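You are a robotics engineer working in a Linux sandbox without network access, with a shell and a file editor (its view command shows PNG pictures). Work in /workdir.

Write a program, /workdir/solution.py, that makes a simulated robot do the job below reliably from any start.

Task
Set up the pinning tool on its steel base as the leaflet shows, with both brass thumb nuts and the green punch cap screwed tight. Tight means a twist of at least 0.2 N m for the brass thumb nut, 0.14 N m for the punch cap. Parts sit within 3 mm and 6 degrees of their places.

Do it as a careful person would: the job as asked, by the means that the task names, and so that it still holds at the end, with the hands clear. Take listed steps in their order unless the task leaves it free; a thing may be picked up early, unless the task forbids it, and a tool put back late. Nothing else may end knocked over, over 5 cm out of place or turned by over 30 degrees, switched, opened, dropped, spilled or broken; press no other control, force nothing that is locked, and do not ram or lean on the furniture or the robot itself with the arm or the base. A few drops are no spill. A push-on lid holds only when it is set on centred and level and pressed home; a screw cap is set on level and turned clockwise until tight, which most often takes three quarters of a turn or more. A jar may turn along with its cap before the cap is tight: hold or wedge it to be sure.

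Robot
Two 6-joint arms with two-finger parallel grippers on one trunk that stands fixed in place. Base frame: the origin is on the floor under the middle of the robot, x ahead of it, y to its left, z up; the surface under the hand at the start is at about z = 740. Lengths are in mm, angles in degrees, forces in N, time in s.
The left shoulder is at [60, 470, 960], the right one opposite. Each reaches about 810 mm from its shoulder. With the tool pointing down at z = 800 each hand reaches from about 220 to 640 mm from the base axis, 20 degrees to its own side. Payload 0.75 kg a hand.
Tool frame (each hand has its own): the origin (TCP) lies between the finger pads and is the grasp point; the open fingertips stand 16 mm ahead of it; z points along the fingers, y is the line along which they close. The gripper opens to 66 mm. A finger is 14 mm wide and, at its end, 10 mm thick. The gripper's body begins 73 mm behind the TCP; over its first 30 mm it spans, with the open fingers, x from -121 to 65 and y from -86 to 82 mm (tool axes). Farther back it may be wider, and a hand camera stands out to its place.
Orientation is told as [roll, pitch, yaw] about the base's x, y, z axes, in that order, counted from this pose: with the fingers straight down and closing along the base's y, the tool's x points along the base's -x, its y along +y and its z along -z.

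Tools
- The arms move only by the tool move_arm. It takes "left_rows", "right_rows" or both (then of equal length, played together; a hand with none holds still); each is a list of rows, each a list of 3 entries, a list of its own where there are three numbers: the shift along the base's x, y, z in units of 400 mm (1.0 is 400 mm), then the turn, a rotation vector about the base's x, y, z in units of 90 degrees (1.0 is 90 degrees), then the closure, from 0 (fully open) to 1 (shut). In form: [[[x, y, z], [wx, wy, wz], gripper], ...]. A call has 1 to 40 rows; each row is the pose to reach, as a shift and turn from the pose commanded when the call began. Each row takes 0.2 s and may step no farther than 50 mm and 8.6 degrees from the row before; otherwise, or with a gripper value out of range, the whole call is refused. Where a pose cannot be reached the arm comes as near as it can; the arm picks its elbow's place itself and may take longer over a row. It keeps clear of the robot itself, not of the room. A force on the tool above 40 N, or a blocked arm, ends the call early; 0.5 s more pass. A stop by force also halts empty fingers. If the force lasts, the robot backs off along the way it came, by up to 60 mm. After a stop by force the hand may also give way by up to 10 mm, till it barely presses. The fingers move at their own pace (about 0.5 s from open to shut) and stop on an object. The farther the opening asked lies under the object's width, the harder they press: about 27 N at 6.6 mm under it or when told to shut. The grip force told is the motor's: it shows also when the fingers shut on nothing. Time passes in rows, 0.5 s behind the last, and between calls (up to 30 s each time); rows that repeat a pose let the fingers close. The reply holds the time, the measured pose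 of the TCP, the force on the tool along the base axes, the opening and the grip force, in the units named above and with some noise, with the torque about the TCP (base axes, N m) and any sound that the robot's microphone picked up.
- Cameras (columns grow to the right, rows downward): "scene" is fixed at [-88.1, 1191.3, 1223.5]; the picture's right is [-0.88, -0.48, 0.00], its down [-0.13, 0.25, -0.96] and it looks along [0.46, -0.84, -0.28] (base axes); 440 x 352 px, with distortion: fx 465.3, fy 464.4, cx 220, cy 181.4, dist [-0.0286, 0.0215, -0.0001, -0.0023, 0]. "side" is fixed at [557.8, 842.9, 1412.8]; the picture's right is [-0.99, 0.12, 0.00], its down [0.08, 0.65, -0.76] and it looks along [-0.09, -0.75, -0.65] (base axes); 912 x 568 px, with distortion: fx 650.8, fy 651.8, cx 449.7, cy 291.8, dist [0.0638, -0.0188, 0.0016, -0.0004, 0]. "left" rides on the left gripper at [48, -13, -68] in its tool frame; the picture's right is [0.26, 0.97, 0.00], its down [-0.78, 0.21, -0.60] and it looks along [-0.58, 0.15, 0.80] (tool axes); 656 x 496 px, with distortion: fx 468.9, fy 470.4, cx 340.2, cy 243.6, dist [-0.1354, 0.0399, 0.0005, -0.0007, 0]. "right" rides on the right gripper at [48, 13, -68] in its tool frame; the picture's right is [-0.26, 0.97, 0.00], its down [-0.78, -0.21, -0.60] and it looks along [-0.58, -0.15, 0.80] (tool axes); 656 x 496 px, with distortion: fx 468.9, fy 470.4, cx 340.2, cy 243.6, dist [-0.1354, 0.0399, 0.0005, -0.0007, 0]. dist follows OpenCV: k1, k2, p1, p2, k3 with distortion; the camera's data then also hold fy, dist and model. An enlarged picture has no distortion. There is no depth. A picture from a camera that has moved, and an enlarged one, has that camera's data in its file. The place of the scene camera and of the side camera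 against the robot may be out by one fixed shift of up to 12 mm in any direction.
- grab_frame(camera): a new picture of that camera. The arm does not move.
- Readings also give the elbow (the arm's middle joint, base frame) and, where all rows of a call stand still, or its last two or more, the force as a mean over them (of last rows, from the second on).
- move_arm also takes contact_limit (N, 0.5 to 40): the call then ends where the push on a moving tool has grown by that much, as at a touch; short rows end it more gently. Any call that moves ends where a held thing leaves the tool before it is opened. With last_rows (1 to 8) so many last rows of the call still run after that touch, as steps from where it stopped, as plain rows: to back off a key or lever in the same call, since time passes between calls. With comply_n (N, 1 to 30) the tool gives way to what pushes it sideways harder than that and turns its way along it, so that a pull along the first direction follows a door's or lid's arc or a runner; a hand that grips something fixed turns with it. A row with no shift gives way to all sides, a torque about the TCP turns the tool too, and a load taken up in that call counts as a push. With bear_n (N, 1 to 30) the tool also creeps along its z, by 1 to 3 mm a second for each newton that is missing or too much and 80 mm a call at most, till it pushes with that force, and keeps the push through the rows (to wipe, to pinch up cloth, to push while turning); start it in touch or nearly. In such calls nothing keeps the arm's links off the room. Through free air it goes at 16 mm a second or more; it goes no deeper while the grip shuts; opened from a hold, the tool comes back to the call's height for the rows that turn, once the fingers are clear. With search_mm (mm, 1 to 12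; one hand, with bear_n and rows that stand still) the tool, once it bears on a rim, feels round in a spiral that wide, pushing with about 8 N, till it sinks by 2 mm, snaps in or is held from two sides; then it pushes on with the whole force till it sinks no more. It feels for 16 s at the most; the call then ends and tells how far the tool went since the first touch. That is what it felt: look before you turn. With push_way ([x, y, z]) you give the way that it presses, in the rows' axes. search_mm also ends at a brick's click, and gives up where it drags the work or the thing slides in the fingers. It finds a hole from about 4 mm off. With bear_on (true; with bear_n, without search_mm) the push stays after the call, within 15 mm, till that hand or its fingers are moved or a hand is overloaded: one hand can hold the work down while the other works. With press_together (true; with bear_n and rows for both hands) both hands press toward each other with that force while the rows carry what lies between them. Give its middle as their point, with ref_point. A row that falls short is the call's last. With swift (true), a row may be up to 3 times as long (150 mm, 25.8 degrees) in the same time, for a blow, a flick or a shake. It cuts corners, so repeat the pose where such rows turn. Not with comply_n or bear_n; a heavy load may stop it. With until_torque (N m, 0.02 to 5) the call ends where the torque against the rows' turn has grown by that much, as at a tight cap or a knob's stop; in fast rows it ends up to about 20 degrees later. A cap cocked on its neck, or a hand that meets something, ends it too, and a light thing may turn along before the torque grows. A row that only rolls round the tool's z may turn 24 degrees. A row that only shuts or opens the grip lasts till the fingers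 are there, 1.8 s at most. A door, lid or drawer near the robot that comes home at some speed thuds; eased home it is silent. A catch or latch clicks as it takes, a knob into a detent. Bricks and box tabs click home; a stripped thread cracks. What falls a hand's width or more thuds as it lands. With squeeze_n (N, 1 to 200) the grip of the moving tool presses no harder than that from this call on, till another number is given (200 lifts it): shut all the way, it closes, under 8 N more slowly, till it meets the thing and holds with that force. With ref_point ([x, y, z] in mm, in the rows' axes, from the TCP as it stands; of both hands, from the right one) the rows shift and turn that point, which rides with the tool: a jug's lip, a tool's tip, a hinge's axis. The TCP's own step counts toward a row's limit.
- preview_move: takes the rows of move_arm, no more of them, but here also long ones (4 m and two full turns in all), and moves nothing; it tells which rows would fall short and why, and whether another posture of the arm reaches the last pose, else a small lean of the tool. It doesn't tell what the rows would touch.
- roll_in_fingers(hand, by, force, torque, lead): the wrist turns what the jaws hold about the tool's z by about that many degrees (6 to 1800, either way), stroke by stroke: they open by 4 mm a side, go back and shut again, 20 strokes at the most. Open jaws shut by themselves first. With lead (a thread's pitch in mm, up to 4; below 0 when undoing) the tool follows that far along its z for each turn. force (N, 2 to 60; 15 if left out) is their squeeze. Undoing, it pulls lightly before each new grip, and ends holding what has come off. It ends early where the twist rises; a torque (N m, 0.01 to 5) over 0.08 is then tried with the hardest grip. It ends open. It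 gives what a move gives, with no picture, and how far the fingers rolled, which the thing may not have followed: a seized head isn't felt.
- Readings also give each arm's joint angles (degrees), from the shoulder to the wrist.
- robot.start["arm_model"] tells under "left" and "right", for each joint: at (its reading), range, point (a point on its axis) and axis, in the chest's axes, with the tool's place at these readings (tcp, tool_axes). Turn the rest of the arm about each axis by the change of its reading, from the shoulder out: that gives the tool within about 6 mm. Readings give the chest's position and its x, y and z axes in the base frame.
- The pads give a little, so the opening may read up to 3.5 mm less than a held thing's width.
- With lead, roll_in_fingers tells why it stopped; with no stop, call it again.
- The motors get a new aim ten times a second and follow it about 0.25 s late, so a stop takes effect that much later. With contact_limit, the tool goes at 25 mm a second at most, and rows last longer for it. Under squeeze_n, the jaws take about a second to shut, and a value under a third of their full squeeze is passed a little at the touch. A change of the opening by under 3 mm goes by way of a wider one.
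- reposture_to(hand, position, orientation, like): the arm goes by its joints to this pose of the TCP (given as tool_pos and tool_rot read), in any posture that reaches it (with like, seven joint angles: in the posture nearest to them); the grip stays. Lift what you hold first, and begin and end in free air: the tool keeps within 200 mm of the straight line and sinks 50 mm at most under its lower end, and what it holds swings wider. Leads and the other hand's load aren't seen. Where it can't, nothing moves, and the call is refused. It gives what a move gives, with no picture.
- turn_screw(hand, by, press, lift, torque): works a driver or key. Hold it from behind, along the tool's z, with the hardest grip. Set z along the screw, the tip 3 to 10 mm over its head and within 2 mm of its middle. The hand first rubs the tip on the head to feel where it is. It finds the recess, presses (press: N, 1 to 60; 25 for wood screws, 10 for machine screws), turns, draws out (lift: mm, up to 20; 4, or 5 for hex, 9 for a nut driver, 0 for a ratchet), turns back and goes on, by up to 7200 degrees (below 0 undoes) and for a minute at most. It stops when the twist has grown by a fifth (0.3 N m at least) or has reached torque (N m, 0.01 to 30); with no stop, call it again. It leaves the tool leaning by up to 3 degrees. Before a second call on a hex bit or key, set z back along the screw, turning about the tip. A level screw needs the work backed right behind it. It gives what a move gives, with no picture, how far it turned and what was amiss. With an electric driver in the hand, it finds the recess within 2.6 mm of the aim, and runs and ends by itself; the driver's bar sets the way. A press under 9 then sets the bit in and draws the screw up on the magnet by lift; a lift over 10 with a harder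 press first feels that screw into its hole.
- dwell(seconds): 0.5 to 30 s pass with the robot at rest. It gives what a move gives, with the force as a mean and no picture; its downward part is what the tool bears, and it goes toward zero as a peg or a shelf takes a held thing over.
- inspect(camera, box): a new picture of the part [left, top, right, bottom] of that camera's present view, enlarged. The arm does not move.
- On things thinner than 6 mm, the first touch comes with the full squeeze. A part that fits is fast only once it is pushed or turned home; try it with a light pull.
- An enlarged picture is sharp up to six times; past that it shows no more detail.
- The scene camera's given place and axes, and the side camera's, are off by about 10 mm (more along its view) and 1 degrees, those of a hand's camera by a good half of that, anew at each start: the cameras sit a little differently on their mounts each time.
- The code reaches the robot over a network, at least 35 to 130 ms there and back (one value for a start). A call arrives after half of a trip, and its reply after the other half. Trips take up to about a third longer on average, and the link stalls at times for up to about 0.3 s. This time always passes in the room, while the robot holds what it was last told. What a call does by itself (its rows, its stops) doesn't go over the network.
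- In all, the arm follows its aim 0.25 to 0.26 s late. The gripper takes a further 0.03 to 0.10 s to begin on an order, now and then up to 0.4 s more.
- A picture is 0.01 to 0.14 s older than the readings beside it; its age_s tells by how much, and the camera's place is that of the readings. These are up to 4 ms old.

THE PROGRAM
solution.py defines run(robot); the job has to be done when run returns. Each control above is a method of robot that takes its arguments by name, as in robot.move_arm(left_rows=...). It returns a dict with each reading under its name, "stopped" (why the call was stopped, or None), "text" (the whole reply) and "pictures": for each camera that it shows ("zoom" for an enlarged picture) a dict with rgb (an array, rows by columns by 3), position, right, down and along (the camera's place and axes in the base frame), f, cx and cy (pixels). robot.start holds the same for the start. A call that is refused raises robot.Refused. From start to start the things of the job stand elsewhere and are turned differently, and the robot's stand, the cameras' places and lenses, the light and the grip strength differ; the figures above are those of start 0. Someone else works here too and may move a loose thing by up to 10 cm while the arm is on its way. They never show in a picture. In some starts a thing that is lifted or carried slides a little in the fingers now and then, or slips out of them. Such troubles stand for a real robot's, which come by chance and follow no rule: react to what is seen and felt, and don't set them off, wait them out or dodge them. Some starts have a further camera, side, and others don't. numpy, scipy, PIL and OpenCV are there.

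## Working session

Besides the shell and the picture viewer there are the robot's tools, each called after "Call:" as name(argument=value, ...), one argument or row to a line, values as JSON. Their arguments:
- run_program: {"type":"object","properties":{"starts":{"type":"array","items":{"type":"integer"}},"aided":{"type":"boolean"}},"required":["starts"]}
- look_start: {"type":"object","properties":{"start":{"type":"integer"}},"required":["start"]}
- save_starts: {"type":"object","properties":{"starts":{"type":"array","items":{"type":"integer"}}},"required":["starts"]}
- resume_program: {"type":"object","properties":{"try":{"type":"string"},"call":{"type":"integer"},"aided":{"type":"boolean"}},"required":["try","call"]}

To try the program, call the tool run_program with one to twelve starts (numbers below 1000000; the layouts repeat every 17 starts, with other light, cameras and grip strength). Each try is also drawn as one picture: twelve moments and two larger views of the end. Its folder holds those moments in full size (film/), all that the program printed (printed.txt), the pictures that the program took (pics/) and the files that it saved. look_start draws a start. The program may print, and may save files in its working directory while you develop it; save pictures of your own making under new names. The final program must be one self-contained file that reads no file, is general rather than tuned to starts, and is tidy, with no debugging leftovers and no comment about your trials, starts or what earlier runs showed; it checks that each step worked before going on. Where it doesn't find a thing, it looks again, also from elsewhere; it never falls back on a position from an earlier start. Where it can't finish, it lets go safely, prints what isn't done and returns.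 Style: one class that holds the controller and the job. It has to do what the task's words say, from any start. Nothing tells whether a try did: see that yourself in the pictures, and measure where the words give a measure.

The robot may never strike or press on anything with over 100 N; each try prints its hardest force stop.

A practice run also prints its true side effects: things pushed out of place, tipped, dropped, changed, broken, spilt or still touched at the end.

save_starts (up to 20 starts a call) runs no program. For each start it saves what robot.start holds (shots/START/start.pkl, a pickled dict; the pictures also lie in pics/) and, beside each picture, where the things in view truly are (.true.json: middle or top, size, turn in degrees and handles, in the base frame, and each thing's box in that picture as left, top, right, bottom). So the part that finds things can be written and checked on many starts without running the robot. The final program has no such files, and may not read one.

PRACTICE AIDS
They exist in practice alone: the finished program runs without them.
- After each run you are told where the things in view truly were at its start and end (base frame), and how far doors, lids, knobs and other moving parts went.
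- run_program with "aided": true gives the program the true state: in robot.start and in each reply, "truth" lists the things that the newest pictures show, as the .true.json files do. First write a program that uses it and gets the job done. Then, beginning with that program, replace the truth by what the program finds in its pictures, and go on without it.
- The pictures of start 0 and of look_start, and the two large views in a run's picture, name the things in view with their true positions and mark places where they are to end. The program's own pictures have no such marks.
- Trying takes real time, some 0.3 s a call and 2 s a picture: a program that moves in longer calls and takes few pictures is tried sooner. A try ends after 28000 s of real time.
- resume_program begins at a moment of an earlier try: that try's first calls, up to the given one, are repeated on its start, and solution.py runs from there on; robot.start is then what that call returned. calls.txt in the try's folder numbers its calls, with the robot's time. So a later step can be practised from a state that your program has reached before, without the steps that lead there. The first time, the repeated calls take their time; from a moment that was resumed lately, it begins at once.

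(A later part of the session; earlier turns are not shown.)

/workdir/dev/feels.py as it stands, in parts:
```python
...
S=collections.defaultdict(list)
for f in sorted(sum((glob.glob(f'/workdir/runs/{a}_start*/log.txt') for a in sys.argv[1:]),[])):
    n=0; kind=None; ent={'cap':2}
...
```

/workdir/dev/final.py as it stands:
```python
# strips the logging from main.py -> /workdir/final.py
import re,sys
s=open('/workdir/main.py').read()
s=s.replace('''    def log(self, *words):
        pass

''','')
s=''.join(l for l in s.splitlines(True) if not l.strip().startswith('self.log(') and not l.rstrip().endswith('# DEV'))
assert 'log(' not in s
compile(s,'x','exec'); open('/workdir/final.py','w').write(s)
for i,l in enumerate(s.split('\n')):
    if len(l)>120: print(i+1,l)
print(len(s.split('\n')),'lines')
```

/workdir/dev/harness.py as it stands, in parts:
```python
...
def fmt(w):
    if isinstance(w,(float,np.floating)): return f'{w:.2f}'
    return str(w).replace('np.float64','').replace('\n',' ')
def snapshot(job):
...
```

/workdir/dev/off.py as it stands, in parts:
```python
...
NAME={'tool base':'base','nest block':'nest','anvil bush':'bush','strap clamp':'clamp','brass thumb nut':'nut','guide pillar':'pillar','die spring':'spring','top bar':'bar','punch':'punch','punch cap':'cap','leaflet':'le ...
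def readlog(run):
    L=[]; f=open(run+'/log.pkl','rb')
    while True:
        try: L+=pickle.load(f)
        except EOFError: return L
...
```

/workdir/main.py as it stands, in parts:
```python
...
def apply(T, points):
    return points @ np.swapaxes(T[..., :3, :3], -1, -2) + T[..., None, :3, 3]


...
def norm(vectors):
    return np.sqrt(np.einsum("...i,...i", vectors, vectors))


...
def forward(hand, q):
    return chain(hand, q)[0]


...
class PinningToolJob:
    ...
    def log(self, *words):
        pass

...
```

```bash
cd /workdir; cat > dev/capstat.py <<'E'
from off import *
import re
for run in sorted(sum((glob.glob(f'/workdir/runs/{a}_start*') for a in sys.argv[1:]),[])):
    L={d['n']:d for d in readlog(run)}
    lines=open(run+'/log.txt').read().split('\n')
    i0=[i for i,l in enumerate(lines) if ' plan cap' in l and 'False' in l][0]
    out=[]; k=0
    for i in range(i0,len(lines)):
        l=lines[i]; w=l.split()
        if len(w)<2: continue
        if w[1]=='plan': k=0; out.append('  plan '+' '.join(w[3:]))
        if w[1]=='look': last=int(w[0]); 
        if w[1]=='seat':
            part=np.array(l.split('part')[1].strip(' []').split(),float)
            if part[2]>18.5: k+=1; continue
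            low=[]
            for m in lines[i+1:]:
                if m.split()[1]!='lower': break
                low.append(np.array(re.findall(r'-?\d+\.?\d*',m.replace('np.float64',''))[:5],float))
            if not low: continue
            d=L[last]; arms,things,table,cov=pickle.loads(d['state'])
            h=d['view']['hand']; cap=[t for t in things if t.kind=='cap'][0]; bar=[t for t in things if t.kind=='bar'][0]; pun=[t for t in things if t.kind=='punch'][0]
            tool=forward(h,arms[h].q+arms[h].offset+arms[h].wander)
            C=tool@cap.pose; boss=apply(bar.pose,np.array([[0,-8,12.]]))[0]
            tr={NAME.get(t['name']):t for t in d.get('truth',[])}
            est=(apply(C,np.array([[0,0,17.5]]))[0]-apply(bar.pose,np.array([[0,0,12.]]))[0])
            if 'cap' in tr and 'bar' in tr:
                true=np.array(tr['cap']['centre'])-tr['bar']['centre']; e=true-est
            else: e=np.full(3,np.nan)
            fw=-tool[:3,0]*[1,1,0]; fw/=norm(fw); sd=np.cross(Z,fw)
            F=np.array([fw[:2],sd[:2]])
            feel=np.array(l.split('part')[0].split('seat')[1].strip(' []').split(),float)
            ok=low[-1][2]<3
            out.append(f"   k{k} {'OK  ' if ok else 'fail'} true-est {F@e[:2]} dz {e[2]:.1f} tilt {tr.get('cap',{}).get('tilt')} bartilt {tr.get('bar',{}).get('tilt')} first {F@low[0][3:5]} z {low[0][2]:.1f} last {F@low[-1][3:5]} z {low[-1][2]:.1f} capsc {cap.score:.2f} barsc {bar.score:.2f} lean {np.degrees(np.arccos(-tool[2,2])):.0f}")
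    print(run.split('/')[-1]); print('\n'.join(out[:7]))
E
cd dev; python3 capstat.py 034 035 | cut -c1-170
```

```text
034_start118
  plan left 0.86 False [-29.27 18.6 133.38 -0.18 24.81 -5.59]
   k1 OK   true-est [0.36 0.06] dz -0.6 tilt 1 bartilt 0 first [ 0.9  -0.34] z 6.5 last [ 0.52 -0.05] z 1.8 capsc 0.75 barsc 0.92 lean 3
034_start119
  plan left 0.86 False [-22.2 32.03 105.81 0.93 37.35 25.9 ]
   k1 fail true-est [0.66 0.37] dz -1.0 tilt 1 bartilt 0 first [0.52 0.63] z 7.1 last [0.78 0.05] z 5.0 capsc 0.77 barsc 0.93 lean 4
   k2 OK   true-est [0.39 0.56] dz -1.2 tilt 0 bartilt 0 first [-2.03 -1.4 ] z 3.8 last [ 0.65 -1.17] z 1.7 capsc 0.77 barsc 0.92 lean 6
034_start120
  plan left 0.88 False [-16.14 15.81 138.63 -0.75 24.61 -30.17]
   k1 OK   true-est [ 0.51 -0.53] dz -0.2 tilt 1 bartilt 0 first [0.59 0.23] z 4.9 last [2.33 0.36] z 2.3 capsc 0.71 barsc 0.96 lean 3
034_start121
  plan right 1.47 False [16.97 53.37 63.51 -0.76 51.21 -5.04]
   k1 OK   true-est [ 0.13 -0.35] dz -0.8 tilt 1 bartilt 0 first [ 1.09 -0.26] z 5.8 last [ 0.11 -0.85] z 1.4 capsc 0.80 barsc 0.82 lean 12
034_start122
  plan left 1.83 False [ -4.3 56.64 55.96 -8.14 63.68 -103.12]
   k1 fail true-est [-0.69 -1.16] dz -1.4 tilt 1 bartilt 0 first [ 0.22 -0.46] z 6.9 last [-0.3   0.32] z 5.4 capsc 0.85 barsc 0.78 lean 8
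   k2 OK   true-est [-1.09 -1.1 ] dz -1.2 tilt 2 bartilt 0 first [1.46 0.21] z 2.7 last [2.08 0.3 ] z 1.9 capsc 0.83 barsc 0.80 lean 8
034_start123
  plan left 6.95 False [ -3.64 61.71 53.45 -32.78 40.74 59.15]
   k1 OK   true-est [-0.34 -0.75] dz -0.6 tilt 1 bartilt 0 first [ 0.6  -0.27] z 6.0 last [0.95 0.26] z 1.6 capsc 0.75 barsc 0.82 lean 35
034_start124
  plan left 1.12 False [-17.13 21.79 127.12 -10.74 23.93 40.43]
   k1 OK   true-est [-0.12  0.1 ] dz 0.1 tilt 1 bartilt 0 first [ 0.2  -0.06] z 1.9 last [ 0.06 -0.01] z 1.3 capsc 0.77 barsc 0.82 lean 7
034_start125
  plan left 0.96 False [-16.93 31.65 106.59 -0.93 38.93 20.8 ]
   k1 OK   true-est [0.24 0.57] dz -1.3 tilt 1 bartilt 0 first [-0.01  0.54] z 5.8 last [-0.38  0.73] z 2.1 capsc 0.80 barsc 0.90 lean 4
034_start126
  plan left 1.53 False [-50.07 41.65 87.51 -0.47 36.63 -2.29]
   k1 fail true-est [-0.61 -0.58] dz -0.5 tilt 1 bartilt 0 first [1.08 0.16] z 6.0 last [ 1.18 -0.11] z 5.7 capsc 0.81 barsc 0.83 lean 16
   k2 fail true-est [-1.03 -0.24] dz -1.0 tilt 1 bartilt 0 first [-0.74 -1.13] z 6.7 last [ 1.53 -1.48] z 6.5 capsc 0.78 barsc 0.88 lean 15
   k3 fail true-est [-0.33 -0.4 ] dz -0.3 tilt 1 bartilt 0 first [0.68 0.07] z 6.2 last [2.06 0.05] z 6.0 capsc 0.81 barsc 0.84 lean 16
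   k4 fail true-est [-0.02 -0.76] dz 0.1 tilt 1 bartilt 0 first [0.95 0.96] z 6.0 last [2.14 0.89] z 5.8 capsc 0.79 barsc 0.83 lean 16
   k5 fail true-est [-0.64 -0.85] dz -0.2 tilt 1 bartilt 0 first [1.67 0.45] z 6.5 last [2.48 1.47] z 6.1 capsc 0.79 barsc 0.87 lean 16
   k6 fail true-est [-0.62  0.37] dz 0.0 tilt 1 bartilt 0 first [1.62 0.22] z 6.0 last [2.35 0.54] z 6.0 capsc 0.79 barsc 0.85 lean 15
034_start127
  plan left 0.86 False [-33. 26.06 118.06 0.1 31.28 1.77]
   k1 fail true-est [-0.36 -0.06] dz -1.2 tilt 0 bartilt 0 first [ 0.84 -0.24] z 6.4 last [ 1.53 -0.04] z 5.9 capsc 0.75 barsc 0.93 lean 4
   k2 fail true-est [-0.18 -0.1 ] dz 0.3 tilt 0 bartilt 0 first [ 2.65 -0.71] z 5.7 last [ 2.78 -0.64] z 5.6 capsc 0.78 barsc 0.84 lean 6
   k3 fail true-est [0.16 0.27] dz -0.3 tilt 1 bartilt 0 first [0.37 0.61] z 6.2 last [ 1.21 -0.07] z 5.6 capsc 0.75 barsc 0.94 lean 6
   k4 fail true-est [-0.19 -0.54] dz 0.0 tilt 1 bartilt 0 first [1.37 0.4 ] z 6.4 last [ 2.39 -0.56] z 5.9 capsc 0.78 barsc 0.92 lean 8
   k5 OK   true-est [0.29 0.51] dz -1.2 tilt 1 bartilt 0 first [-0.67  1.06] z 4.4 last [ 1.42 -0.34] z 1.8 capsc 0.78 barsc 0.92 lean 7
034_start128
  plan left 0.87 False [-61.49 54.37 60.38 -0.91 61.79 -13.43]
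   k1 OK   true-est [0.33 0.03] dz -1.2 tilt 1 bartilt 0 first [ 1.53 -0.42] z 6.1 last [0.61 0.28] z 1.3 capsc 0.73 barsc 0.90 lean 3
034_start129
  plan left 0.87 False [-24.27 19.15 132.92 1.11 24.79 21.02]
   k1 fail true-est [-0.23  0.19] dz -0.9 tilt 0 bartilt 0 first [ 0.98 -0.29] z 6.3 last [ 1.65 -0.32] z 5.8 capsc 0.81 barsc 0.89 lean 4
   k2 fail true-est [-0.71 -0.18] dz -0.6 tilt 1 bartilt 0 first [ 0.81 -0.06] z 6.7 last [1.33 0.47] z 6.4 capsc 0.80 barsc 0.91 lean 6
   k3 fail true-est [ 0.01 -0.21] dz -0.9 tilt 1 bartilt 0 first [ 0.35 -0.49] z 6.3 last [1.95 0.13] z 5.7 capsc 0.80 barsc 0.90 lean 8
   k4 fail true-est [0.02 0.19] dz -0.4 tilt 0 bartilt 0 first [ 0.23 -0.02] z 6.1 last [ 0.34 -0.35] z 5.3 capsc 0.77 barsc 0.88 lean 12
   k5 fail true-est [-0.04  0.53] dz -1.1 tilt 0 bartilt 0 first [-1.09 -0.13] z 6.5 last [0.39 0.06] z 5.8 capsc 0.74 barsc 0.92 lean 12
   k6 fail true-est [-0.4  -0.11] dz -0.7 tilt 0 bartilt 0 first [0.76 0.32] z 6.2 last [1.23 0.6 ] z 6.0 capsc 0.73 barsc 0.86 lean 12
035_start130
  plan left 0.86 False [-17.78 26.91 116.54 -0.31 31.04 -23.62]
   k1 OK   true-est [0.72 0.95] dz -0.8 tilt 1 bartilt 0 first [ 0.25 -0.58] z 3.7 last [ 0.51 -0.13] z 1.5 capsc 0.78 barsc 0.95 lean 3
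035_start131
  plan left 0.93 False [-44.09 36.91 96.02 2.2 52. 31.03]
   k1 fail true-est [0.9  0.36] dz -1.7 tilt 1 bartilt 0 first [0.97 0.24] z 7.3 last [2.78 0.11] z 5.3 capsc 0.83 barsc 0.83 lean 4
   k2 fail true-est [ 0.15 -0.18] dz -1.2 tilt 0 bartilt 0 first [ 2.23 -0.2 ] z 6.5 last [2.77 0.21] z 5.9 capsc 0.80 barsc 0.88 lean 3
   k3 OK   true-est [ 0.4  -0.14] dz -1.8 tilt 1 bartilt 0 first [0.66 0.07] z 6.5 last [0.52 0.76] z 2.1 capsc 0.80 barsc 0.85 lean 7
035_start132
  plan left 0.98 False [-27.79 33.81 102.21 0.17 37.67 -14.18]
   k1 fail true-est [-0.88  0.01] dz -0.2 tilt 1 bartilt 0 first [ 1.55 -0.25] z 5.9 last [ 1.12 -0.4 ] z 5.5 capsc 0.76 barsc 0.86 lean 8
   k2 OK   true-est [ 0.4  -0.41] dz -0.8 tilt 1 bartilt 0 first [-0.55  0.34] z 5.7 last [0.03 0.05] z 1.9 capsc 0.74 barsc 0.89 lean 7
035_start133
  plan left 2.59 False [-35.89 35.66 102.98 0.6 16.32 8.76]
   k1 OK   true-est [-0.07 -0.27] dz -0.9 tilt 0 bartilt 0 first [-0.87  0.19] z 3.8 last [-0.69  0.11] z 1.5 capsc 0.85 barsc 0.86 lean 24
035_start134
  plan left 0.86 False [-32.98 37.08 95.31 -0.09 44.74 15.55]
   k1 fail true-est [-0.99  0.22] dz -0.5 tilt 1 bartilt 0 first [1.03 0.86] z 6.2 last [1.53 1.14] z 5.8 capsc 0.82 barsc 0.70 lean 3
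   k2 fail true-est [-0.26 -0.47] dz -0.1 tilt 1 bartilt 0 first [2.  0.3] z 5.6 last [2.  0.3] z 5.5 capsc 0.80 barsc 0.67 lean 4
   k3 fail true-est [-0.23 -0.35] dz -0.4 tilt 1 bartilt 0 first [ 1.77 -0.4 ] z 5.6 last [ 2.01 -0.33] z 5.3 capsc 0.81 barsc 0.71 lean 4
   k4 fail true-est [-0.24  0.53] dz 0.1 tilt 2 bartilt 0 first [ 0.81 -0.55] z 5.9 last [2.23 0.03] z 5.2 capsc 0.79 barsc 0.70 lean 4
   k5 fail true-est [0.35 0.26] dz 0.2 tilt 1 bartilt 0 first [1.23 1.16] z 6.0 last [2.29 1.81] z 5.3 capsc 0.83 barsc 0.70 lean 6
   k6 fail true-est [0.04 0.28] dz -0.5 tilt 1 bartilt 0 first [ 0.44 -0.38] z 7.2 last [3.02 1.45] z 5.6 capsc 0.81 barsc 0.75 lean 7
035_start135
  plan left 0.86 False [-29.12 18.55 133.46 -0.32 24.81 -5.47]
   k1 fail true-est [1.02 0.54] dz -0.6 tilt 1 bartilt 0 first [ 1.15 -0.21] z 6.4 last [ 3.79 -0.36] z 6.1 capsc 0.72 barsc 0.95 lean 4
   k2 fail true-est [0.41 0.59] dz -1.0 tilt 1 bartilt 0 first [0.14 1.04] z 6.3 last [0.33 0.64] z 6.1 capsc 0.71 barsc 0.95 lean 7
   k3 fail true-est [0.66 0.32] dz -1.0 tilt 1 bartilt 0 first [0.34 0.72] z 6.3 last [2.46 0.4 ] z 6.4 capsc 0.71 barsc 0.93 lean 7
   k4 fail true-est [1.16 0.22] dz -1.3 tilt 1 bartilt 0 first [ 0.72 -0.15] z 6.3 last [ 0.95 -0.36] z 6.0 capsc 0.74 barsc 0.93 lean 10
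   k5 OK   true-est [ 1.02 -0.31] dz -1.1 tilt 0 bartilt 0 first [2.02 0.87] z 5.0 last [0.91 0.07] z 1.9 capsc 0.76 barsc 0.96 lean 10
035_start136
  plan left 0.87 False [-22.04 31.9 105.91 1.01 37.47 26.07]
   k1 OK   true-est [0.37 0.69] dz -0.3 tilt 0 bartilt 0 first [-0.15  0.65] z 4.7 last [0.99 1.28] z 1.7 capsc 0.79 barsc 0.94 lean 4
035_start137
  plan left 0.88 False [-16.13 15.74 138.52 -0.77 24.67 -30.08]
   k1 OK   true-est [-0.3   0.32] dz -0.2 tilt 1 bartilt 0 first [-0.83  0.32] z 3.0 last [0.67 0.87] z 1.8 capsc 0.74 barsc 0.93 lean 4
035_start138
  plan right 1.44 False [25.36 51.87 66.68 0.32 49.48 -9.35]
   k1 OK   true-est [ 0.44 -0.59] dz -0.6 tilt 1 bartilt 0 first [ 0.07 -0.26] z 6.3 last [ 0.43 -0.53] z 1.6 capsc 0.81 barsc 0.78 lean 11
035_start139
  plan left 1.87 False [ -4.29 56.74 55.64 -8.16 63.91 -103.25]
   k1 OK   true-est [0.33 0.01] dz -1.4 tilt 0 bartilt 0 first [ 0.41 -0.08] z 6.0 last [ 0.11 -0.09] z 2.5 capsc 0.82 barsc 0.72 lean 8
035_start140
  plan left 6.74 False [ -5.4 61.29 52.72 -23.15 40.76 45. ]
   k1 fail true-est [-0.75  0.48] dz -0.8 tilt 0 bartilt 0 first [-0.03 -0.48] z 5.6 last [3.46 1.  ] z 5.1 capsc 0.67 barsc 0.80 lean 31
   k2 OK   true-est [-1.06 -0.43] dz -0.1 tilt 0 bartilt 0 first [1.22 0.32] z 7.1 last [0.79 0.67] z 1.1 capsc 0.64 barsc 0.80 lean 33
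035_start141
  plan left 0.98 False [-19.6 21.42 127.92 -0.06 21.99 -1.51]
   k1 fail true-est [-0.37  0.41] dz -0.1 tilt 1 bartilt 0 first [ 1.91 -0.74] z 5.7 last [ 4.   -0.31] z 5.5 capsc 0.73 barsc 0.89 lean 8
   k2 fail true-est [-0.62  0.65] dz -0.5 tilt 2 bartilt 0 first [1.09 0.14] z 7.6 last [1.51 0.06] z 4.8 capsc 0.67 barsc 0.90 lean 7
   k3 fail true-est [-0.86  0.92] dz -0.7 tilt 1 bartilt 0 first [ 1.59 -1.24] z 6.3 last [ 1.98 -1.3 ] z 6.0 capsc 0.73 barsc 0.89 lean 10
   k4 fail true-est [-0.23 -0.28] dz -0.2 tilt 1 bartilt 0 first [ 0.5  -0.98] z 5.3 last [ 1.73 -0.88] z 4.9 capsc 0.76 barsc 0.88 lean 11
   k5 fail true-est [-1.03  0.37] dz -0.2 tilt 1 bartilt 0 first [0.89 0.36] z 6.0 last [1.99 0.89] z 5.8 capsc 0.69 barsc 0.91 lean 10
   k6 fail true-est [-0.59 -0.22] dz -0.4 tilt 1 bartilt 0 first [ 0.56 -0.83] z 6.0 last [ 1.31 -0.81] z 5.6 capsc 0.74 barsc 0.88 lean 11
```

```bash
cd /workdir; cp final.py solution.py; cmp solution.py runs/033_start106/solution.py && echo "identical to the file of batch 033"; grep -nE "open\(|pickle|import |truth|DEV|self\.log|print\(" solution.py
```

```text
identical to the file of batch 033
8:from contextlib import contextmanager, suppress
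9:from itertools import product
10:from types import SimpleNamespace as Record
12:import cv2
13:import numpy as np
2027:            print(f"Stopped: {trouble}. Not done: {', '.join(step.kind for step in steps)}.")
2031:            print(f"The hands are not clear: {trouble}.")
```

Call:
run_program(
  starts=[142,143,144,145,146,147,148,149,150,151,152,153],
)

```text
start 142: the program ran to its end; ended at 1663 s after 850 calls; force stops 0; side effects: none; picture: runs/036_start142/film.png
truly, at the start (base frame, mm): tool base middle [383.0, 181.0, 768.0], turned -92.0 degrees; nest block middle [415.0, 9.0, 746.0], turned 71.0 degrees; anvil bush middle [266.0, 223.0, 752.0], turned 118.0 degrees; strap clamp middle [526.0, -175.0, 744.0], turned -92.0 degrees; guide pillar middle [526.0, 418.0, 788.0], turned -90.0 degrees; die spring middle [344.0, 333.0, 760.0], turned -2.0 degrees; strap clamp middle [338.0, 36.0, 744.0], turned 92.0 degrees; guide pillar middle [526.0, 302.0, 788.0], turned -90.0 degrees; die spring middle [536.0, 486.0, 760.0], turned -131.0 degrees; top bar middle [515.0, -4.0, 752.0], turned 102.0 degrees; punch middle [314.0, 412.0, 746.0], turned 145.0 degrees; brass thumb nut middle [427.0, 463.0, 747.0], turned 132.0 degrees; brass thumb nut middle [399.0, 342.0, 747.0], turned 145.0 degrees; punch cap middle [460.0, 347.0, 757.0], turned 21.0 degrees; leaflet middle [683.0, 158.0, 873.0], turned -93.0 degrees; yellow plug middle [305.0, -259.0, 746.0], turned 0.0 degrees
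truly, at the end (base frame, mm): tool base middle [381.0, 183.0, 768.0], turned -92.0 degrees; nest block middle [378.0, 183.0, 766.0], turned -93.0 degrees; anvil bush middle [395.0, 182.0, 772.0], turned 116.0 degrees; strap clamp middle [357.0, 128.0, 776.0], turned -92.0 degrees; guide pillar middle [401.0, 113.0, 788.0], turned -104.0 degrees; die spring middle [407.0, 249.0, 780.0], turned 71.0 degrees; strap clamp middle [361.0, 240.0, 776.0], turned 87.0 degrees; guide pillar middle [407.0, 249.0, 788.0], turned -82.0 degrees; die spring middle [400.0, 113.0, 780.0], turned 138.0 degrees; top bar middle [404.0, 180.0, 812.0], turned -93.0 degrees; punch middle [397.0, 181.0, 812.0], turned -80.0 degrees; brass thumb nut middle [361.0, 240.0, 788.0], turned -27.0 degrees; brass thumb nut middle [357.0, 128.0, 788.0], turned -40.0 degrees; punch cap middle [396.0, 181.0, 832.0], turned -80.0 degrees; jack board middle [235.0, 785.0, 748.0], turned -98.0 degrees; red plug middle [375.0, -283.0, 746.0], turned 0.0 degrees

start 143: the program ran to its end; ended at 1476 s after 716 calls; force stops 0; side effects: none; picture: runs/036_start143/film.png
truly, at the start (base frame, mm): tool base middle [511.0, 83.0, 768.0], turned -92.0 degrees; nest block middle [518.0, -252.0, 746.0], turned -45.0 degrees; anvil bush middle [420.0, 181.0, 752.0], turned 127.0 degrees; strap clamp middle [396.0, -73.0, 744.0], turned -39.0 degrees; guide pillar middle [626.0, 318.0, 788.0], turned -90.0 degrees; die spring middle [540.0, 289.0, 760.0], turned -101.0 degrees; strap clamp middle [421.0, -201.0, 744.0], turned -77.0 degrees; guide pillar middle [626.0, 202.0, 788.0], turned -90.0 degrees; die spring middle [548.0, 217.0, 760.0], turned -143.0 degrees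; top bar middle [551.0, -148.0, 752.0], turned 174.0 degrees; punch middle [768.0, 359.0, 746.0], turned -121.0 degrees; brass thumb nut middle [635.0, -37.0, 747.0], turned 57.0 degrees; brass thumb nut middle [493.0, 218.0, 747.0], turned 177.0 degrees; punch cap middle [610.0, 27.0, 757.0], turned 71.0 degrees; jack board middle [335.0, 685.0, 748.0], turned -98.0 degrees; brown mailer right inner wall middle [355.0, 806.0, 741.0], turned to 0.0 degrees (shut 90.0, open 0.0)
truly, at the end (base frame, mm): tool base middle [510.0, 86.0, 768.0], turned -92.0 degrees; nest block middle [507.0, 86.0, 766.0], turned -92.0 degrees; anvil bush middle [524.0, 85.0, 772.0], turned 126.0 degrees; strap clamp middle [490.0, 142.0, 776.0], turned -92.0 degrees; guide pillar middle [535.0, 153.0, 788.0], turned -80.0 degrees; die spring middle [535.0, 153.0, 780.0], turned -57.0 degrees; strap clamp middle [487.0, 30.0, 776.0], turned 89.0 degrees; guide pillar middle [529.0, 17.0, 788.0], turned -103.0 degrees; die spring middle [529.0, 18.0, 780.0], turned -143.0 degrees; top bar middle [532.0, 85.0, 812.0], turned -93.0 degrees; punch middle [524.0, 86.0, 812.0], turned 114.0 degrees; brass thumb nut middle [486.0, 30.0, 788.0], turned 53.0 degrees; brass thumb nut middle [489.0, 142.0, 788.0], turned 68.0 degrees; punch cap middle [524.0, 86.0, 832.0], turned 167.0 degrees; jack board middle [335.0, 685.0, 748.0], turned -98.0 degrees; yellow plug middle [405.0, -359.0, 746.0], turned 0.0 degrees
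truly, parts that move: brown mailer right inner wall turns from 90 (shut) to 0 (open) degrees: 0 at the start, 0 to 0 on the way, 0 at the end

start 144: the program ran to its end; ended at 1302 s after 630 calls; force stops 0; side effects: none; picture: runs/036_start144/film.png
truly, at the start (base frame, mm): tool base middle [386.0, 78.0, 768.0], turned -18.0 degrees; nest block middle [339.0, -87.0, 746.0], turned 57.0 degrees; anvil bush middle [379.0, 206.0, 752.0], turned 51.0 degrees; strap clamp middle [526.0, 61.0, 744.0], turned -180.0 degrees; guide pillar middle [526.0, 368.0, 788.0], turned -90.0 degrees; die spring middle [410.0, 345.0, 760.0], turned -32.0 degrees; strap clamp middle [380.0, -189.0, 744.0], turned -124.0 degrees; guide pillar middle [526.0, 252.0, 788.0], turned -90.0 degrees; die spring middle [463.0, 336.0, 760.0], turned 147.0 degrees; top bar middle [496.0, -184.0, 752.0], turned -108.0 degrees; punch middle [337.0, 337.0, 746.0], turned -82.0 degrees; brass thumb nut middle [307.0, 195.0, 747.0], turned -157.0 degrees; brass thumb nut middle [438.0, 226.0, 747.0], turned -74.0 degrees; punch cap middle [378.0, 268.0, 757.0], turned 179.0 degrees; white plug middle [412.0, -309.0, 746.0], turned -180.0 degrees; green plug middle [445.0, -321.0, 746.0], turned 0.0 degrees
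truly, at the end (base frame, mm): tool base middle [384.0, 81.0, 768.0], turned -19.0 degrees; nest block middle [383.0, 78.0, 766.0], turned -19.0 degrees; anvil bush middle [388.0, 94.0, 772.0], turned 47.0 degrees; strap clamp middle [324.0, 79.0, 776.0], turned 160.0 degrees; guide pillar middle [455.0, 79.0, 788.0], turned 171.0 degrees; die spring middle [455.0, 79.0, 780.0], turned 9.0 degrees; strap clamp middle [430.0, 43.0, 776.0], turned -17.0 degrees; guide pillar middle [327.0, 125.0, 788.0], turned -157.0 degrees; die spring middle [327.0, 125.0, 780.0], turned 82.0 degrees; top bar middle [391.0, 102.0, 812.0], turned -21.0 degrees; punch middle [388.0, 95.0, 812.0], turned -50.0 degrees; brass thumb nut middle [430.0, 42.0, 788.0], turned 83.0 degrees; brass thumb nut middle [324.0, 79.0, 788.0], turned -157.0 degrees; punch cap middle [388.0, 94.0, 832.0], turned 161.0 degrees; red plug middle [375.0, -333.0, 746.0], turned 0.0 degrees; blue plug middle [340.0, -321.0, 746.0], turned 0.0 degrees

start 145: the program ran to its end; ended at 1414 s after 684 calls; force stops 0; side effects: none; picture: runs/036_start145/film.png
truly, at the start (base frame, mm): tool base middle [450.0, 126.0, 768.0], turned -86.0 degrees; nest block middle [398.0, -57.0, 746.0], turned 90.0 degrees; anvil bush middle [347.0, 191.0, 752.0], turned 128.0 degrees; strap clamp middle [384.0, -242.0, 744.0], turned 8.0 degrees; guide pillar middle [576.0, 368.0, 788.0], turned -90.0 degrees; die spring middle [461.0, 295.0, 760.0], turned -178.0 degrees; strap clamp middle [362.0, 40.0, 744.0], turned -88.0 degrees; guide pillar middle [576.0, 252.0, 788.0], turned -90.0 degrees; die spring middle [417.0, 279.0, 760.0], turned 107.0 degrees; top bar middle [550.0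, -72.0, 752.0], turned -179.0 degrees; punch middle [533.0, 428.0, 746.0], turned -92.0 degrees; brass thumb nut middle [561.0, 127.0, 747.0], turned -102.0 degrees; brass thumb nut middle [422.0, 339.0, 747.0], turned -85.0 degrees; punch cap middle [325.0, -28.0, 757.0], turned 126.0 degrees; yellow plug middle [355.0, -309.0, 746.0], turned 0.0 degrees; blue plug middle [390.0, -321.0, 746.0], turned 0.0 degrees
truly, at the end (base frame, mm): tool base middle [447.0, 128.0, 768.0], turned -86.0 degrees; nest block middle [444.0, 128.0, 766.0], turned -86.0 degrees; anvil bush middle [461.0, 129.0, 772.0], turned 76.0 degrees; strap clamp middle [430.0, 71.0, 776.0], turned -86.0 degrees; guide pillar middle [465.0, 197.0, 788.0], turned -86.0 degrees; die spring middle [465.0, 197.0, 780.0], turned -157.0 degrees; strap clamp middle [421.0, 183.0, 776.0], turned -86.0 degrees; guide pillar middle [473.0, 61.0, 788.0], turned -95.0 degrees; die spring middle [473.0, 61.0, 780.0], turned 99.0 degrees; top bar middle [469.0, 129.0, 812.0], turned -87.0 degrees; punch middle [461.0, 128.0, 812.0], turned 171.0 degrees; brass thumb nut middle [429.0, 71.0, 788.0], turned -165.0 degrees; brass thumb nut middle [421.0, 182.0, 788.0], turned -176.0 degrees; punch cap middle [461.0, 128.0, 832.0], turned 165.0 degrees; jack board middle [285.0, 735.0, 748.0], turned -98.0 degrees; yellow plug middle [355.0, -309.0, 746.0], turned 0.0 degrees

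start 146: the program ran to its end; ended at 1366 s after 669 calls; force stops 0; side effects: none; picture: runs/036_start146/film.png
truly, at the start (base frame, mm): tool base middle [367.0, 96.0, 768.0], turned -100.0 degrees; nest block middle [437.0, -180.0, 746.0], turned -75.0 degrees; anvil bush middle [515.0, 262.0, 752.0], turned 161.0 degrees; strap clamp middle [357.0, -240.0, 744.0], turned -116.0 degrees; guide pillar middle [576.0, 318.0, 788.0], turned -90.0 degrees; die spring middle [520.0, 393.0, 760.0], turned -169.0 degrees; strap clamp middle [391.0, -85.0, 744.0], turned -1.0 degrees; guide pillar middle [576.0, 202.0, 788.0], turned -90.0 degrees; die spring middle [466.0, 131.0, 760.0], turned -145.0 degrees; top bar middle [532.0, -42.0, 752.0], turned 84.0 degrees; punch middle [454.0, 273.0, 746.0], turned 90.0 degrees; brass thumb nut middle [541.0, 106.0, 747.0], turned -120.0 degrees; brass thumb nut middle [488.0, 203.0, 747.0], turned 175.0 degrees; punch cap middle [343.0, 347.0, 757.0], turned 14.0 degrees; yellow plug middle [355.0, -359.0, 746.0], turned 0.0 degrees; blue plug middle [390.0, -371.0, 746.0], turned 0.0 degrees
truly, at the end (base frame, mm): tool base middle [365.0, 99.0, 768.0], turned -101.0 degrees; nest block middle [362.0, 99.0, 766.0], turned -101.0 degrees; anvil bush middle [379.0, 96.0, 772.0], turned 110.0 degrees; strap clamp middle [354.0, 158.0, 776.0], turned 79.0 degrees; guide pillar middle [401.0, 161.0, 788.0], turned -88.0 degrees; die spring middle [374.0, 27.0, 780.0], turned 171.0 degrees; strap clamp middle [333.0, 47.0, 776.0], turned -100.0 degrees; guide pillar middle [373.0, 27.0, 788.0], turned -96.0 degrees; die spring middle [400.0, 161.0, 780.0], turned -126.0 degrees; top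 bar middle [387.0, 94.0, 812.0], turned -102.0 degrees; punch middle [379.0, 96.0, 812.0], turned -58.0 degrees; brass thumb nut middle [333.0, 48.0, 788.0], turned 148.0 degrees; brass thumb nut middle [354.0, 158.0, 788.0], turned 47.0 degrees; punch cap middle [379.0, 96.0, 832.0], turned -21.0 degrees; yellow plug middle [355.0, -359.0, 746.0], turned 0.0 degrees; blue plug middle [390.0, -371.0, 746.0], turned 0.0 degrees
truly, parts that move: brown mailer right inner wall turns from 90 (shut) to 0 (open) degrees: 0 at the start, 0 to 0 on the way, 0 at the end

start 147: the program ran to its end; ended at 1462 s after 706 calls; force stops 0; side effects: none; picture: runs/036_start147/film.png
truly, at the start (base frame, mm): tool base middle [385.0, 136.0, 768.0], turned -78.0 degrees; nest block middle [413.0, -121.0, 746.0], turned -125.0 degrees; anvil bush middle [359.0, 293.0, 752.0], turned 13.0 degrees; strap clamp middle [357.0, -13.0, 744.0], turned 48.0 degrees; guide pillar middle [526.0, 368.0, 788.0], turned -90.0 degrees; die spring middle [293.0, 310.0, 760.0], turned 66.0 degrees; strap clamp middle [440.0, -1.0, 744.0], turned -150.0 degrees; guide pillar middle [526.0, 252.0, 788.0], turned -90.0 degrees; die spring middle [432.0, 416.0, 760.0], turned 37.0 degrees; top bar middle [568.0, -237.0, 752.0], turned 6.0 degrees; punch middle [276.0, 161.0, 746.0], turned -27.0 degrees; brass thumb nut middle [591.0, 398.0, 747.0], turned -161.0 degrees; brass thumb nut middle [659.0, -140.0, 747.0], turned 6.0 degrees; punch cap middle [428.0, 350.0, 757.0], turned 74.0 degrees; yellow plug middle [305.0, -309.0, 746.0], turned 0.0 degrees; blue plug middle [340.0, -321.0, 746.0], turned 0.0 degrees
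truly, at the end (base frame, mm): tool base middle [383.0, 139.0, 768.0], turned -79.0 degrees; nest block middle [380.0, 138.0, 766.0], turned -79.0 degrees; anvil bush middle [396.0, 141.0, 772.0], turned 18.0 degrees; strap clamp middle [350.0, 189.0, 776.0], turned 101.0 degrees; guide pillar middle [415.0, 76.0, 788.0], turned -92.0 degrees; die spring middle [416.0, 75.0, 780.0], turned 39.0 degrees; strap clamp middle [372.0, 79.0, 776.0], turned -80.0 degrees; guide pillar middle [393.0, 210.0, 788.0], turned -68.0 degrees; die spring middle [393.0, 210.0, 780.0], turned -43.0 degrees; top bar middle [404.0, 143.0, 812.0], turned -81.0 degrees; punch middle [397.0, 142.0, 812.0], turned 145.0 degrees; brass thumb nut middle [351.0, 190.0, 788.0], turned 132.0 degrees; brass thumb nut middle [371.0, 80.0, 788.0], turned -11.0 degrees; punch cap middle [396.0, 142.0, 832.0], turned 43.0 degrees; jack board middle [235.0, 735.0, 748.0], turned -98.0 degrees; red plug middle [375.0, -333.0, 746.0], turned 0.0 degrees

start 148: the program ran to its end; ended at 1550 s after 749 calls; force stops 0; side effects: none; picture: runs/036_start148/film.png
truly, at the start (base frame, mm): tool base middle [376.0, 272.0, 768.0], turned 169.0 degrees; nest block middle [302.0, 80.0, 746.0], turned 79.0 degrees; anvil bush middle [398.0, 513.0, 752.0], turned -140.0 degrees; strap clamp middle [405.0, -173.0, 744.0], turned 146.0 degrees; guide pillar middle [526.0, 418.0, 788.0], turned -90.0 degrees; die spring middle [446.0, 446.0, 760.0], turned -84.0 degrees; strap clamp middle [558.0, -136.0, 744.0], turned 10.0 degrees; guide pillar middle [526.0, 302.0, 788.0], turned -90.0 degrees; die spring middle [412.0, 45.0, 760.0], turned 100.0 degrees; top bar middle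 [504.0, -3.0, 752.0], turned 82.0 degrees; punch middle [424.0, 393.0, 746.0], turned 95.0 degrees; brass thumb nut middle [405.0, 103.0, 747.0], turned 55.0 degrees; brass thumb nut middle [414.0, -93.0, 747.0], turned 116.0 degrees; punch cap middle [372.0, 172.0, 757.0], turned 87.0 degrees; white plug middle [412.0, -259.0, 746.0], turned -180.0 degrees; blue plug middle [340.0, -271.0, 746.0], turned 0.0 degrees
truly, at the end (base frame, mm): tool base middle [375.0, 274.0, 768.0], turned 169.0 degrees; nest block middle [376.0, 277.0, 766.0], turned 169.0 degrees; anvil bush middle [373.0, 260.0, 772.0], turned 179.0 degrees; strap clamp middle [324.0, 305.0, 776.0], turned -10.0 degrees; guide pillar middle [438.0, 239.0, 788.0], turned -159.0 degrees; die spring middle [304.0, 266.0, 780.0], turned -96.0 degrees; strap clamp middle [435.0, 285.0, 776.0], turned 170.0 degrees; guide pillar middle [304.0, 266.0, 788.0], turned -179.0 degrees; die spring middle [438.0, 240.0, 780.0], turned 88.0 degrees; top bar middle [371.0, 253.0, 812.0], turned 168.0 degrees; punch middle [373.0, 260.0, 812.0], turned -171.0 degrees; brass thumb nut middle [434.0, 285.0, 788.0], turned 83.0 degrees; brass thumb nut middle [324.0, 306.0, 788.0], turned -49.0 degrees; punch cap middle [373.0, 260.0, 832.0], turned 124.0 degrees; jack board middle [235.0, 785.0, 748.0], turned -98.0 degrees; red plug middle [375.0, -283.0, 746.0], turned 0.0 degrees

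start 149: the program ran to its end; ended at 1390 s after 709 calls; force stops 0; side effects: none; picture: runs/036_start149/film.png
truly, at the start (base frame, mm): tool base middle [406.0, 30.0, 768.0], turned -94.0 degrees; nest block middle [342.0, -271.0, 746.0], turned 147.0 degrees; anvil bush middle [548.0, -20.0, 752.0], turned -52.0 degrees; strap clamp middle [381.0, -123.0, 744.0], turned -112.0 degrees; guide pillar middle [526.0, 268.0, 788.0], turned -90.0 degrees; die spring middle [462.0, 174.0, 760.0], turned -9.0 degrees; strap clamp middle [622.0, -238.0, 744.0], turned -7.0 degrees; guide pillar middle [526.0, 152.0, 788.0], turned -90.0 degrees; die spring middle [554.0, 38.0, 760.0], turned 89.0 degrees; top bar middle [504.0, -184.0, 752.0], turned 101.0 degrees; punch middle [374.0, 259.0, 746.0], turned -170.0 degrees; brass thumb nut middle [303.0, 34.0, 747.0], turned 93.0 degrees; brass thumb nut middle [368.0, 188.0, 747.0], turned -155.0 degrees; punch cap middle [454.0, 260.0, 757.0], turned -33.0 degrees; white plug middle [412.0, -409.0, 746.0], turned -180.0 degrees; yellow plug middle [305.0, -409.0, 746.0], turned 0.0 degrees
truly, at the end (base frame, mm): tool base middle [404.0, 31.0, 768.0], turned -94.0 degrees; nest block middle [401.0, 31.0, 766.0], turned -94.0 degrees; anvil bush middle [418.0, 30.0, 772.0], turned -42.0 degrees; strap clamp middle [379.0, -23.0, 776.0], turned -94.0 degrees; guide pillar middle [432.0, 97.0, 788.0], turned -84.0 degrees; die spring middle [432.0, 96.0, 780.0], turned -54.0 degrees; strap clamp middle [387.0, 88.0, 776.0], turned 86.0 degrees; guide pillar middle [421.0, -39.0, 788.0], turned -106.0 degrees; die spring middle [421.0, -39.0, 780.0], turned 88.0 degrees; top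 bar middle [426.0, 29.0, 812.0], turned -96.0 degrees; punch middle [418.0, 30.0, 812.0], turned 113.0 degrees; brass thumb nut middle [386.0, 88.0, 788.0], turned -93.0 degrees; brass thumb nut middle [378.0, -23.0, 788.0], turned 106.0 degrees; punch cap middle [419.0, 29.0, 832.0], turned -61.0 degrees; jack board middle [235.0, 635.0, 748.0], turned -98.0 degrees; blue plug middle [340.0, -421.0, 746.0], turned 0.0 degrees
truly, parts that move: brown mailer right inner wall turns from 90 (shut) to 0 (open) degrees: 0 at the start, 0 to 0 on the way, 0 at the end

start 150: the program ran to its end; ended at 1358 s after 673 calls; force stops 0; side effects: none; picture: runs/036_start150/film.png
truly, at the start (base frame, mm): tool base middle [433.0, -40.0, 768.0], turned -100.0 degrees; nest block middle [584.0, -3.0, 746.0], turned -8.0 degrees; anvil bush middle [493.0, 101.0, 752.0], turned 145.0 degrees; strap clamp middle [335.0, -191.0, 744.0], turned -93.0 degrees; guide pillar middle [576.0, 268.0, 788.0], turned -90.0 degrees; die spring middle [430.0, 287.0, 760.0], turned 144.0 degrees; strap clamp middle [408.0, -228.0, 744.0], turned 109.0 degrees; guide pillar middle [576.0, 152.0, 788.0], turned -90.0 degrees; die spring middle [358.0, 97.0, 760.0], turned 21.0 degrees; top bar middle [583.0, -294.0, 752.0], turned 103.0 degrees; punch middle [378.0, 184.0, 746.0], turned 97.0 degrees; brass thumb nut middle [542.0, 72.0, 747.0], turned 9.0 degrees; brass thumb nut middle [596.0, -86.0, 747.0], turned -79.0 degrees; punch cap middle [477.0, 182.0, 757.0], turned 127.0 degrees; yellow plug middle [355.0, -409.0, 746.0], turned 0.0 degrees; blue plug middle [390.0, -421.0, 746.0], turned 0.0 degrees
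truly, at the end (base frame, mm): tool base middle [431.0, -41.0, 768.0], turned -100.0 degrees; nest block middle [428.0, -41.0, 766.0], turned -101.0 degrees; anvil bush middle [445.0, -44.0, 772.0], turned 135.0 degrees; strap clamp middle [420.0, 18.0, 776.0], turned -101.0 degrees; guide pillar middle [466.0, 21.0, 788.0], turned -90.0 degrees; die spring middle [440.0, -112.0, 780.0], turned 15.0 degrees; strap clamp middle [400.0, -92.0, 776.0], turned 76.0 degrees; guide pillar middle [439.0, -112.0, 788.0], turned -112.0 degrees; die spring middle [466.0, 21.0, 780.0], turned 53.0 degrees; top bar middle [453.0, -46.0, 812.0], turned -102.0 degrees; punch middle [445.0, -44.0, 812.0], turned -29.0 degrees; brass thumb nut middle [420.0, 18.0, 788.0], turned -69.0 degrees; brass thumb nut middle [399.0, -92.0, 788.0], turned -94.0 degrees; punch cap middle [445.0, -44.0, 832.0], turned 104.0 degrees; jack board middle [285.0, 635.0, 748.0], turned -98.0 degrees; yellow plug middle [355.0, -409.0, 746.0], turned 0.0 degrees
truly, parts that move: brown mailer right inner wall turns from 90 (shut) to 0 (open) degrees: 0 at the start, 0 to 0 on the way, 0 at the end

start 151: the program ran to its end; ended at 4991 s after 1426 calls; force stops 0; side effects: none; picture: runs/036_start151/film.png
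truly, at the start (base frame, mm): tool base middle [327.0, 57.0, 768.0], turned 88.0 degrees; nest block middle [343.0, -188.0, 746.0], turned -148.0 degrees; anvil bush middle [619.0, 322.0, 752.0], turned -135.0 degrees; strap clamp middle [500.0, -2.0, 744.0], turned 157.0 degrees; guide pillar middle [526.0, 268.0, 788.0], turned -90.0 degrees; die spring middle [370.0, 308.0, 760.0], turned -127.0 degrees; strap clamp middle [489.0, -99.0, 744.0], turned -152.0 degrees; guide pillar middle [526.0, 152.0, 788.0], turned -90.0 degrees; die spring middle [586.0, 238.0, 760.0], turned 96.0 degrees; top bar middle [549.0, -292.0, 752.0], turned -2.0 degrees; punch middle [555.0, 68.0, 746.0], turned 96.0 degrees; brass thumb nut middle [446.0, 64.0, 747.0], turned -145.0 degrees; brass thumb nut middle [390.0, 198.0, 747.0], turned -100.0 degrees; punch cap middle [444.0, 220.0, 757.0], turned 11.0 degrees; brown mailer right inner wall middle [255.0, 756.0, 741.0], turned to 0.0 degrees (shut 90.0, open 0.0); jack board middle [235.0, 635.0, 748.0], turned -98.0 degrees
truly, at the end (base frame, mm): tool base middle [327.0, 57.0, 768.0], turned 88.0 degrees; nest block middle [330.0, 57.0, 766.0], turned 87.0 degrees; anvil bush middle [313.0, 58.0, 772.0], turned 177.0 degrees; strap clamp middle [347.0, 0.0, 776.0], turned 87.0 degrees; guide pillar middle [526.0, 268.0, 788.0], turned -90.0 degrees; die spring middle [370.0, 308.0, 760.0], turned -127.0 degrees; strap clamp middle [489.0, -99.0, 744.0], turned -152.0 degrees; guide pillar middle [526.0, 152.0, 788.0], turned -90.0 degrees; die spring middle [586.0, 238.0, 760.0], turned 96.0 degrees; top bar middle [549.0, -292.0, 752.0], turned -2.0 degrees; punch middle [555.0, 68.0, 746.0], turned 96.0 degrees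; brass thumb nut middle [446.0, 64.0, 747.0], turned -145.0 degrees; brass thumb nut middle [390.0, 198.0, 747.0], turned -100.0 degrees; punch cap middle [444.0, 220.0, 757.0], turned 11.0 degrees; jack board middle [235.0, 635.0, 748.0], turned -98.0 degrees; blue plug middle [340.0, -421.0, 746.0], turned 0.0 degrees
truly, parts that move: brown mailer right inner wall turns from 90 (shut) to 0 (open) degrees: 0 at the start, 0 to 0 on the way, 0 at the end
Stopped: the clamp is not found. Not done: clamp, nut, nut, pillar, pillar, spring, spring, bar, punch, cap.

start 152: the program ran to its end; ended at 1394 s after 700 calls; force stops 0; side effects: none; picture: runs/036_start152/film.png
truly, at the start (base frame, mm): tool base middle [379.0, 28.0, 768.0], turned -83.0 degrees; nest block middle [329.0, -197.0, 746.0], turned 84.0 degrees; anvil bush middle [526.0, 444.0, 752.0], turned 58.0 degrees; strap clamp middle [476.0, 161.0, 744.0], turned -110.0 degrees; guide pillar middle [526.0, 368.0, 788.0], turned -90.0 degrees; die spring middle [389.0, 175.0, 760.0], turned -35.0 degrees; strap clamp middle [397.0, -127.0, 744.0], turned -119.0 degrees; guide pillar middle [526.0, 252.0, 788.0], turned -90.0 degrees; die spring middle [547.0, 116.0, 760.0], turned 18.0 degrees; top bar middle [280.0, 37.0, 752.0], turned 95.0 degrees; punch middle [557.0, 179.0, 746.0], turned -16.0 degrees; brass thumb nut middle [441.0, 397.0, 747.0], turned -49.0 degrees; brass thumb nut middle [491.0, 47.0, 747.0], turned 20.0 degrees; punch cap middle [324.0, 320.0, 757.0], turned 142.0 degrees; yellow plug middle [305.0, -309.0, 746.0], turned 0.0 degrees; white plug middle [412.0, -309.0, 746.0], turned -180.0 degrees
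truly, at the end (base frame, mm): tool base middle [377.0, 29.0, 768.0], turned -83.0 degrees; nest block middle [374.0, 29.0, 766.0], turned -83.0 degrees; anvil bush middle [391.0, 31.0, 772.0], turned 28.0 degrees; strap clamp middle [349.0, 82.0, 776.0], turned -83.0 degrees; guide pillar middle [406.0, -37.0, 788.0], turned -140.0 degrees; die spring middle [392.0, 99.0, 780.0], turned -100.0 degrees; strap clamp middle [362.0, -29.0, 776.0], turned -83.0 degrees; guide pillar middle [392.0, 99.0, 788.0], turned -72.0 degrees; die spring middle [406.0, -37.0, 780.0], turned 29.0 degrees; top bar middle [399.0, 31.0, 812.0], turned -85.0 degrees; punch middle [391.0, 30.0, 812.0], turned -46.0 degrees; brass thumb nut middle [349.0, 82.0, 788.0], turned -168.0 degrees; brass thumb nut middle [362.0, -29.0, 788.0], turned 4.0 degrees; punch cap middle [391.0, 30.0, 832.0], turned 139.0 degrees; red plug middle [375.0, -333.0, 746.0], turned 0.0 degrees; blue plug middle [340.0, -321.0, 746.0], turned 0.0 degrees

start 153: the program ran to its end; ended at 1433 s after 703 calls; force stops 0; side effects: none; picture: runs/036_start153/film.png
truly, at the start (base frame, mm): tool base middle [476.0, 100.0, 768.0], turned -90.0 degrees; nest block middle [460.0, -108.0, 746.0], turned -151.0 degrees; anvil bush middle [400.0, 46.0, 752.0], turned 151.0 degrees; strap clamp middle [554.0, -101.0, 744.0], turned 108.0 degrees; guide pillar middle [626.0, 368.0, 788.0], turned -90.0 degrees; die spring middle [725.0, 444.0, 760.0], turned 57.0 degrees; strap clamp middle [393.0, -20.0, 744.0], turned -4.0 degrees; guide pillar middle [626.0, 252.0, 788.0], turned -90.0 degrees; die spring middle [449.0, 222.0, 760.0], turned 41.0 degrees; top bar middle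 [628.0, -72.0, 752.0], turned -92.0 degrees; punch middle [608.0, 67.0, 746.0], turned 46.0 degrees; brass thumb nut middle [718.0, 356.0, 747.0], turned -101.0 degrees; brass thumb nut middle [398.0, 235.0, 747.0], turned 66.0 degrees; punch cap middle [456.0, 315.0, 757.0], turned 75.0 degrees; jack board middle [335.0, 735.0, 748.0], turned -98.0 degrees; brown mailer right inner wall middle [355.0, 856.0, 741.0], turned to 0.0 degrees (shut 90.0, open 0.0)
truly, at the end (base frame, mm): tool base middle [474.0, 102.0, 768.0], turned -91.0 degrees; nest block middle [471.0, 102.0, 766.0], turned -91.0 degrees; anvil bush middle [488.0, 101.0, 772.0], turned 87.0 degrees; strap clamp middle [451.0, 46.0, 776.0], turned 90.0 degrees; guide pillar middle [497.0, 170.0, 788.0], turned -79.0 degrees; die spring middle [494.0, 34.0, 780.0], turned 30.0 degrees; strap clamp middle [453.0, 158.0, 776.0], turned -91.0 degrees; guide pillar middle [494.0, 34.0, 788.0], turned -103.0 degrees; die spring middle [497.0, 170.0, 780.0], turned 162.0 degrees; top bar middle [496.0, 102.0, 812.0], turned -92.0 degrees; punch middle [488.0, 103.0, 812.0], turned -11.0 degrees; brass thumb nut middle [451.0, 46.0, 788.0], turned 156.0 degrees; brass thumb nut middle [452.0, 158.0, 788.0], turned -15.0 degrees; punch cap middle [488.0, 103.0, 832.0], turned 68.0 degrees; jack board middle [335.0, 735.0, 748.0], turned -98.0 degrees; yellow plug middle [405.0, -309.0, 746.0], turned 0.0 degrees
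truly, parts that move: brown mailer right inner wall turns from 90 (shut) to 0 (open) degrees: 0 at the start, 0 to 0 on the way, 0 at the end
```

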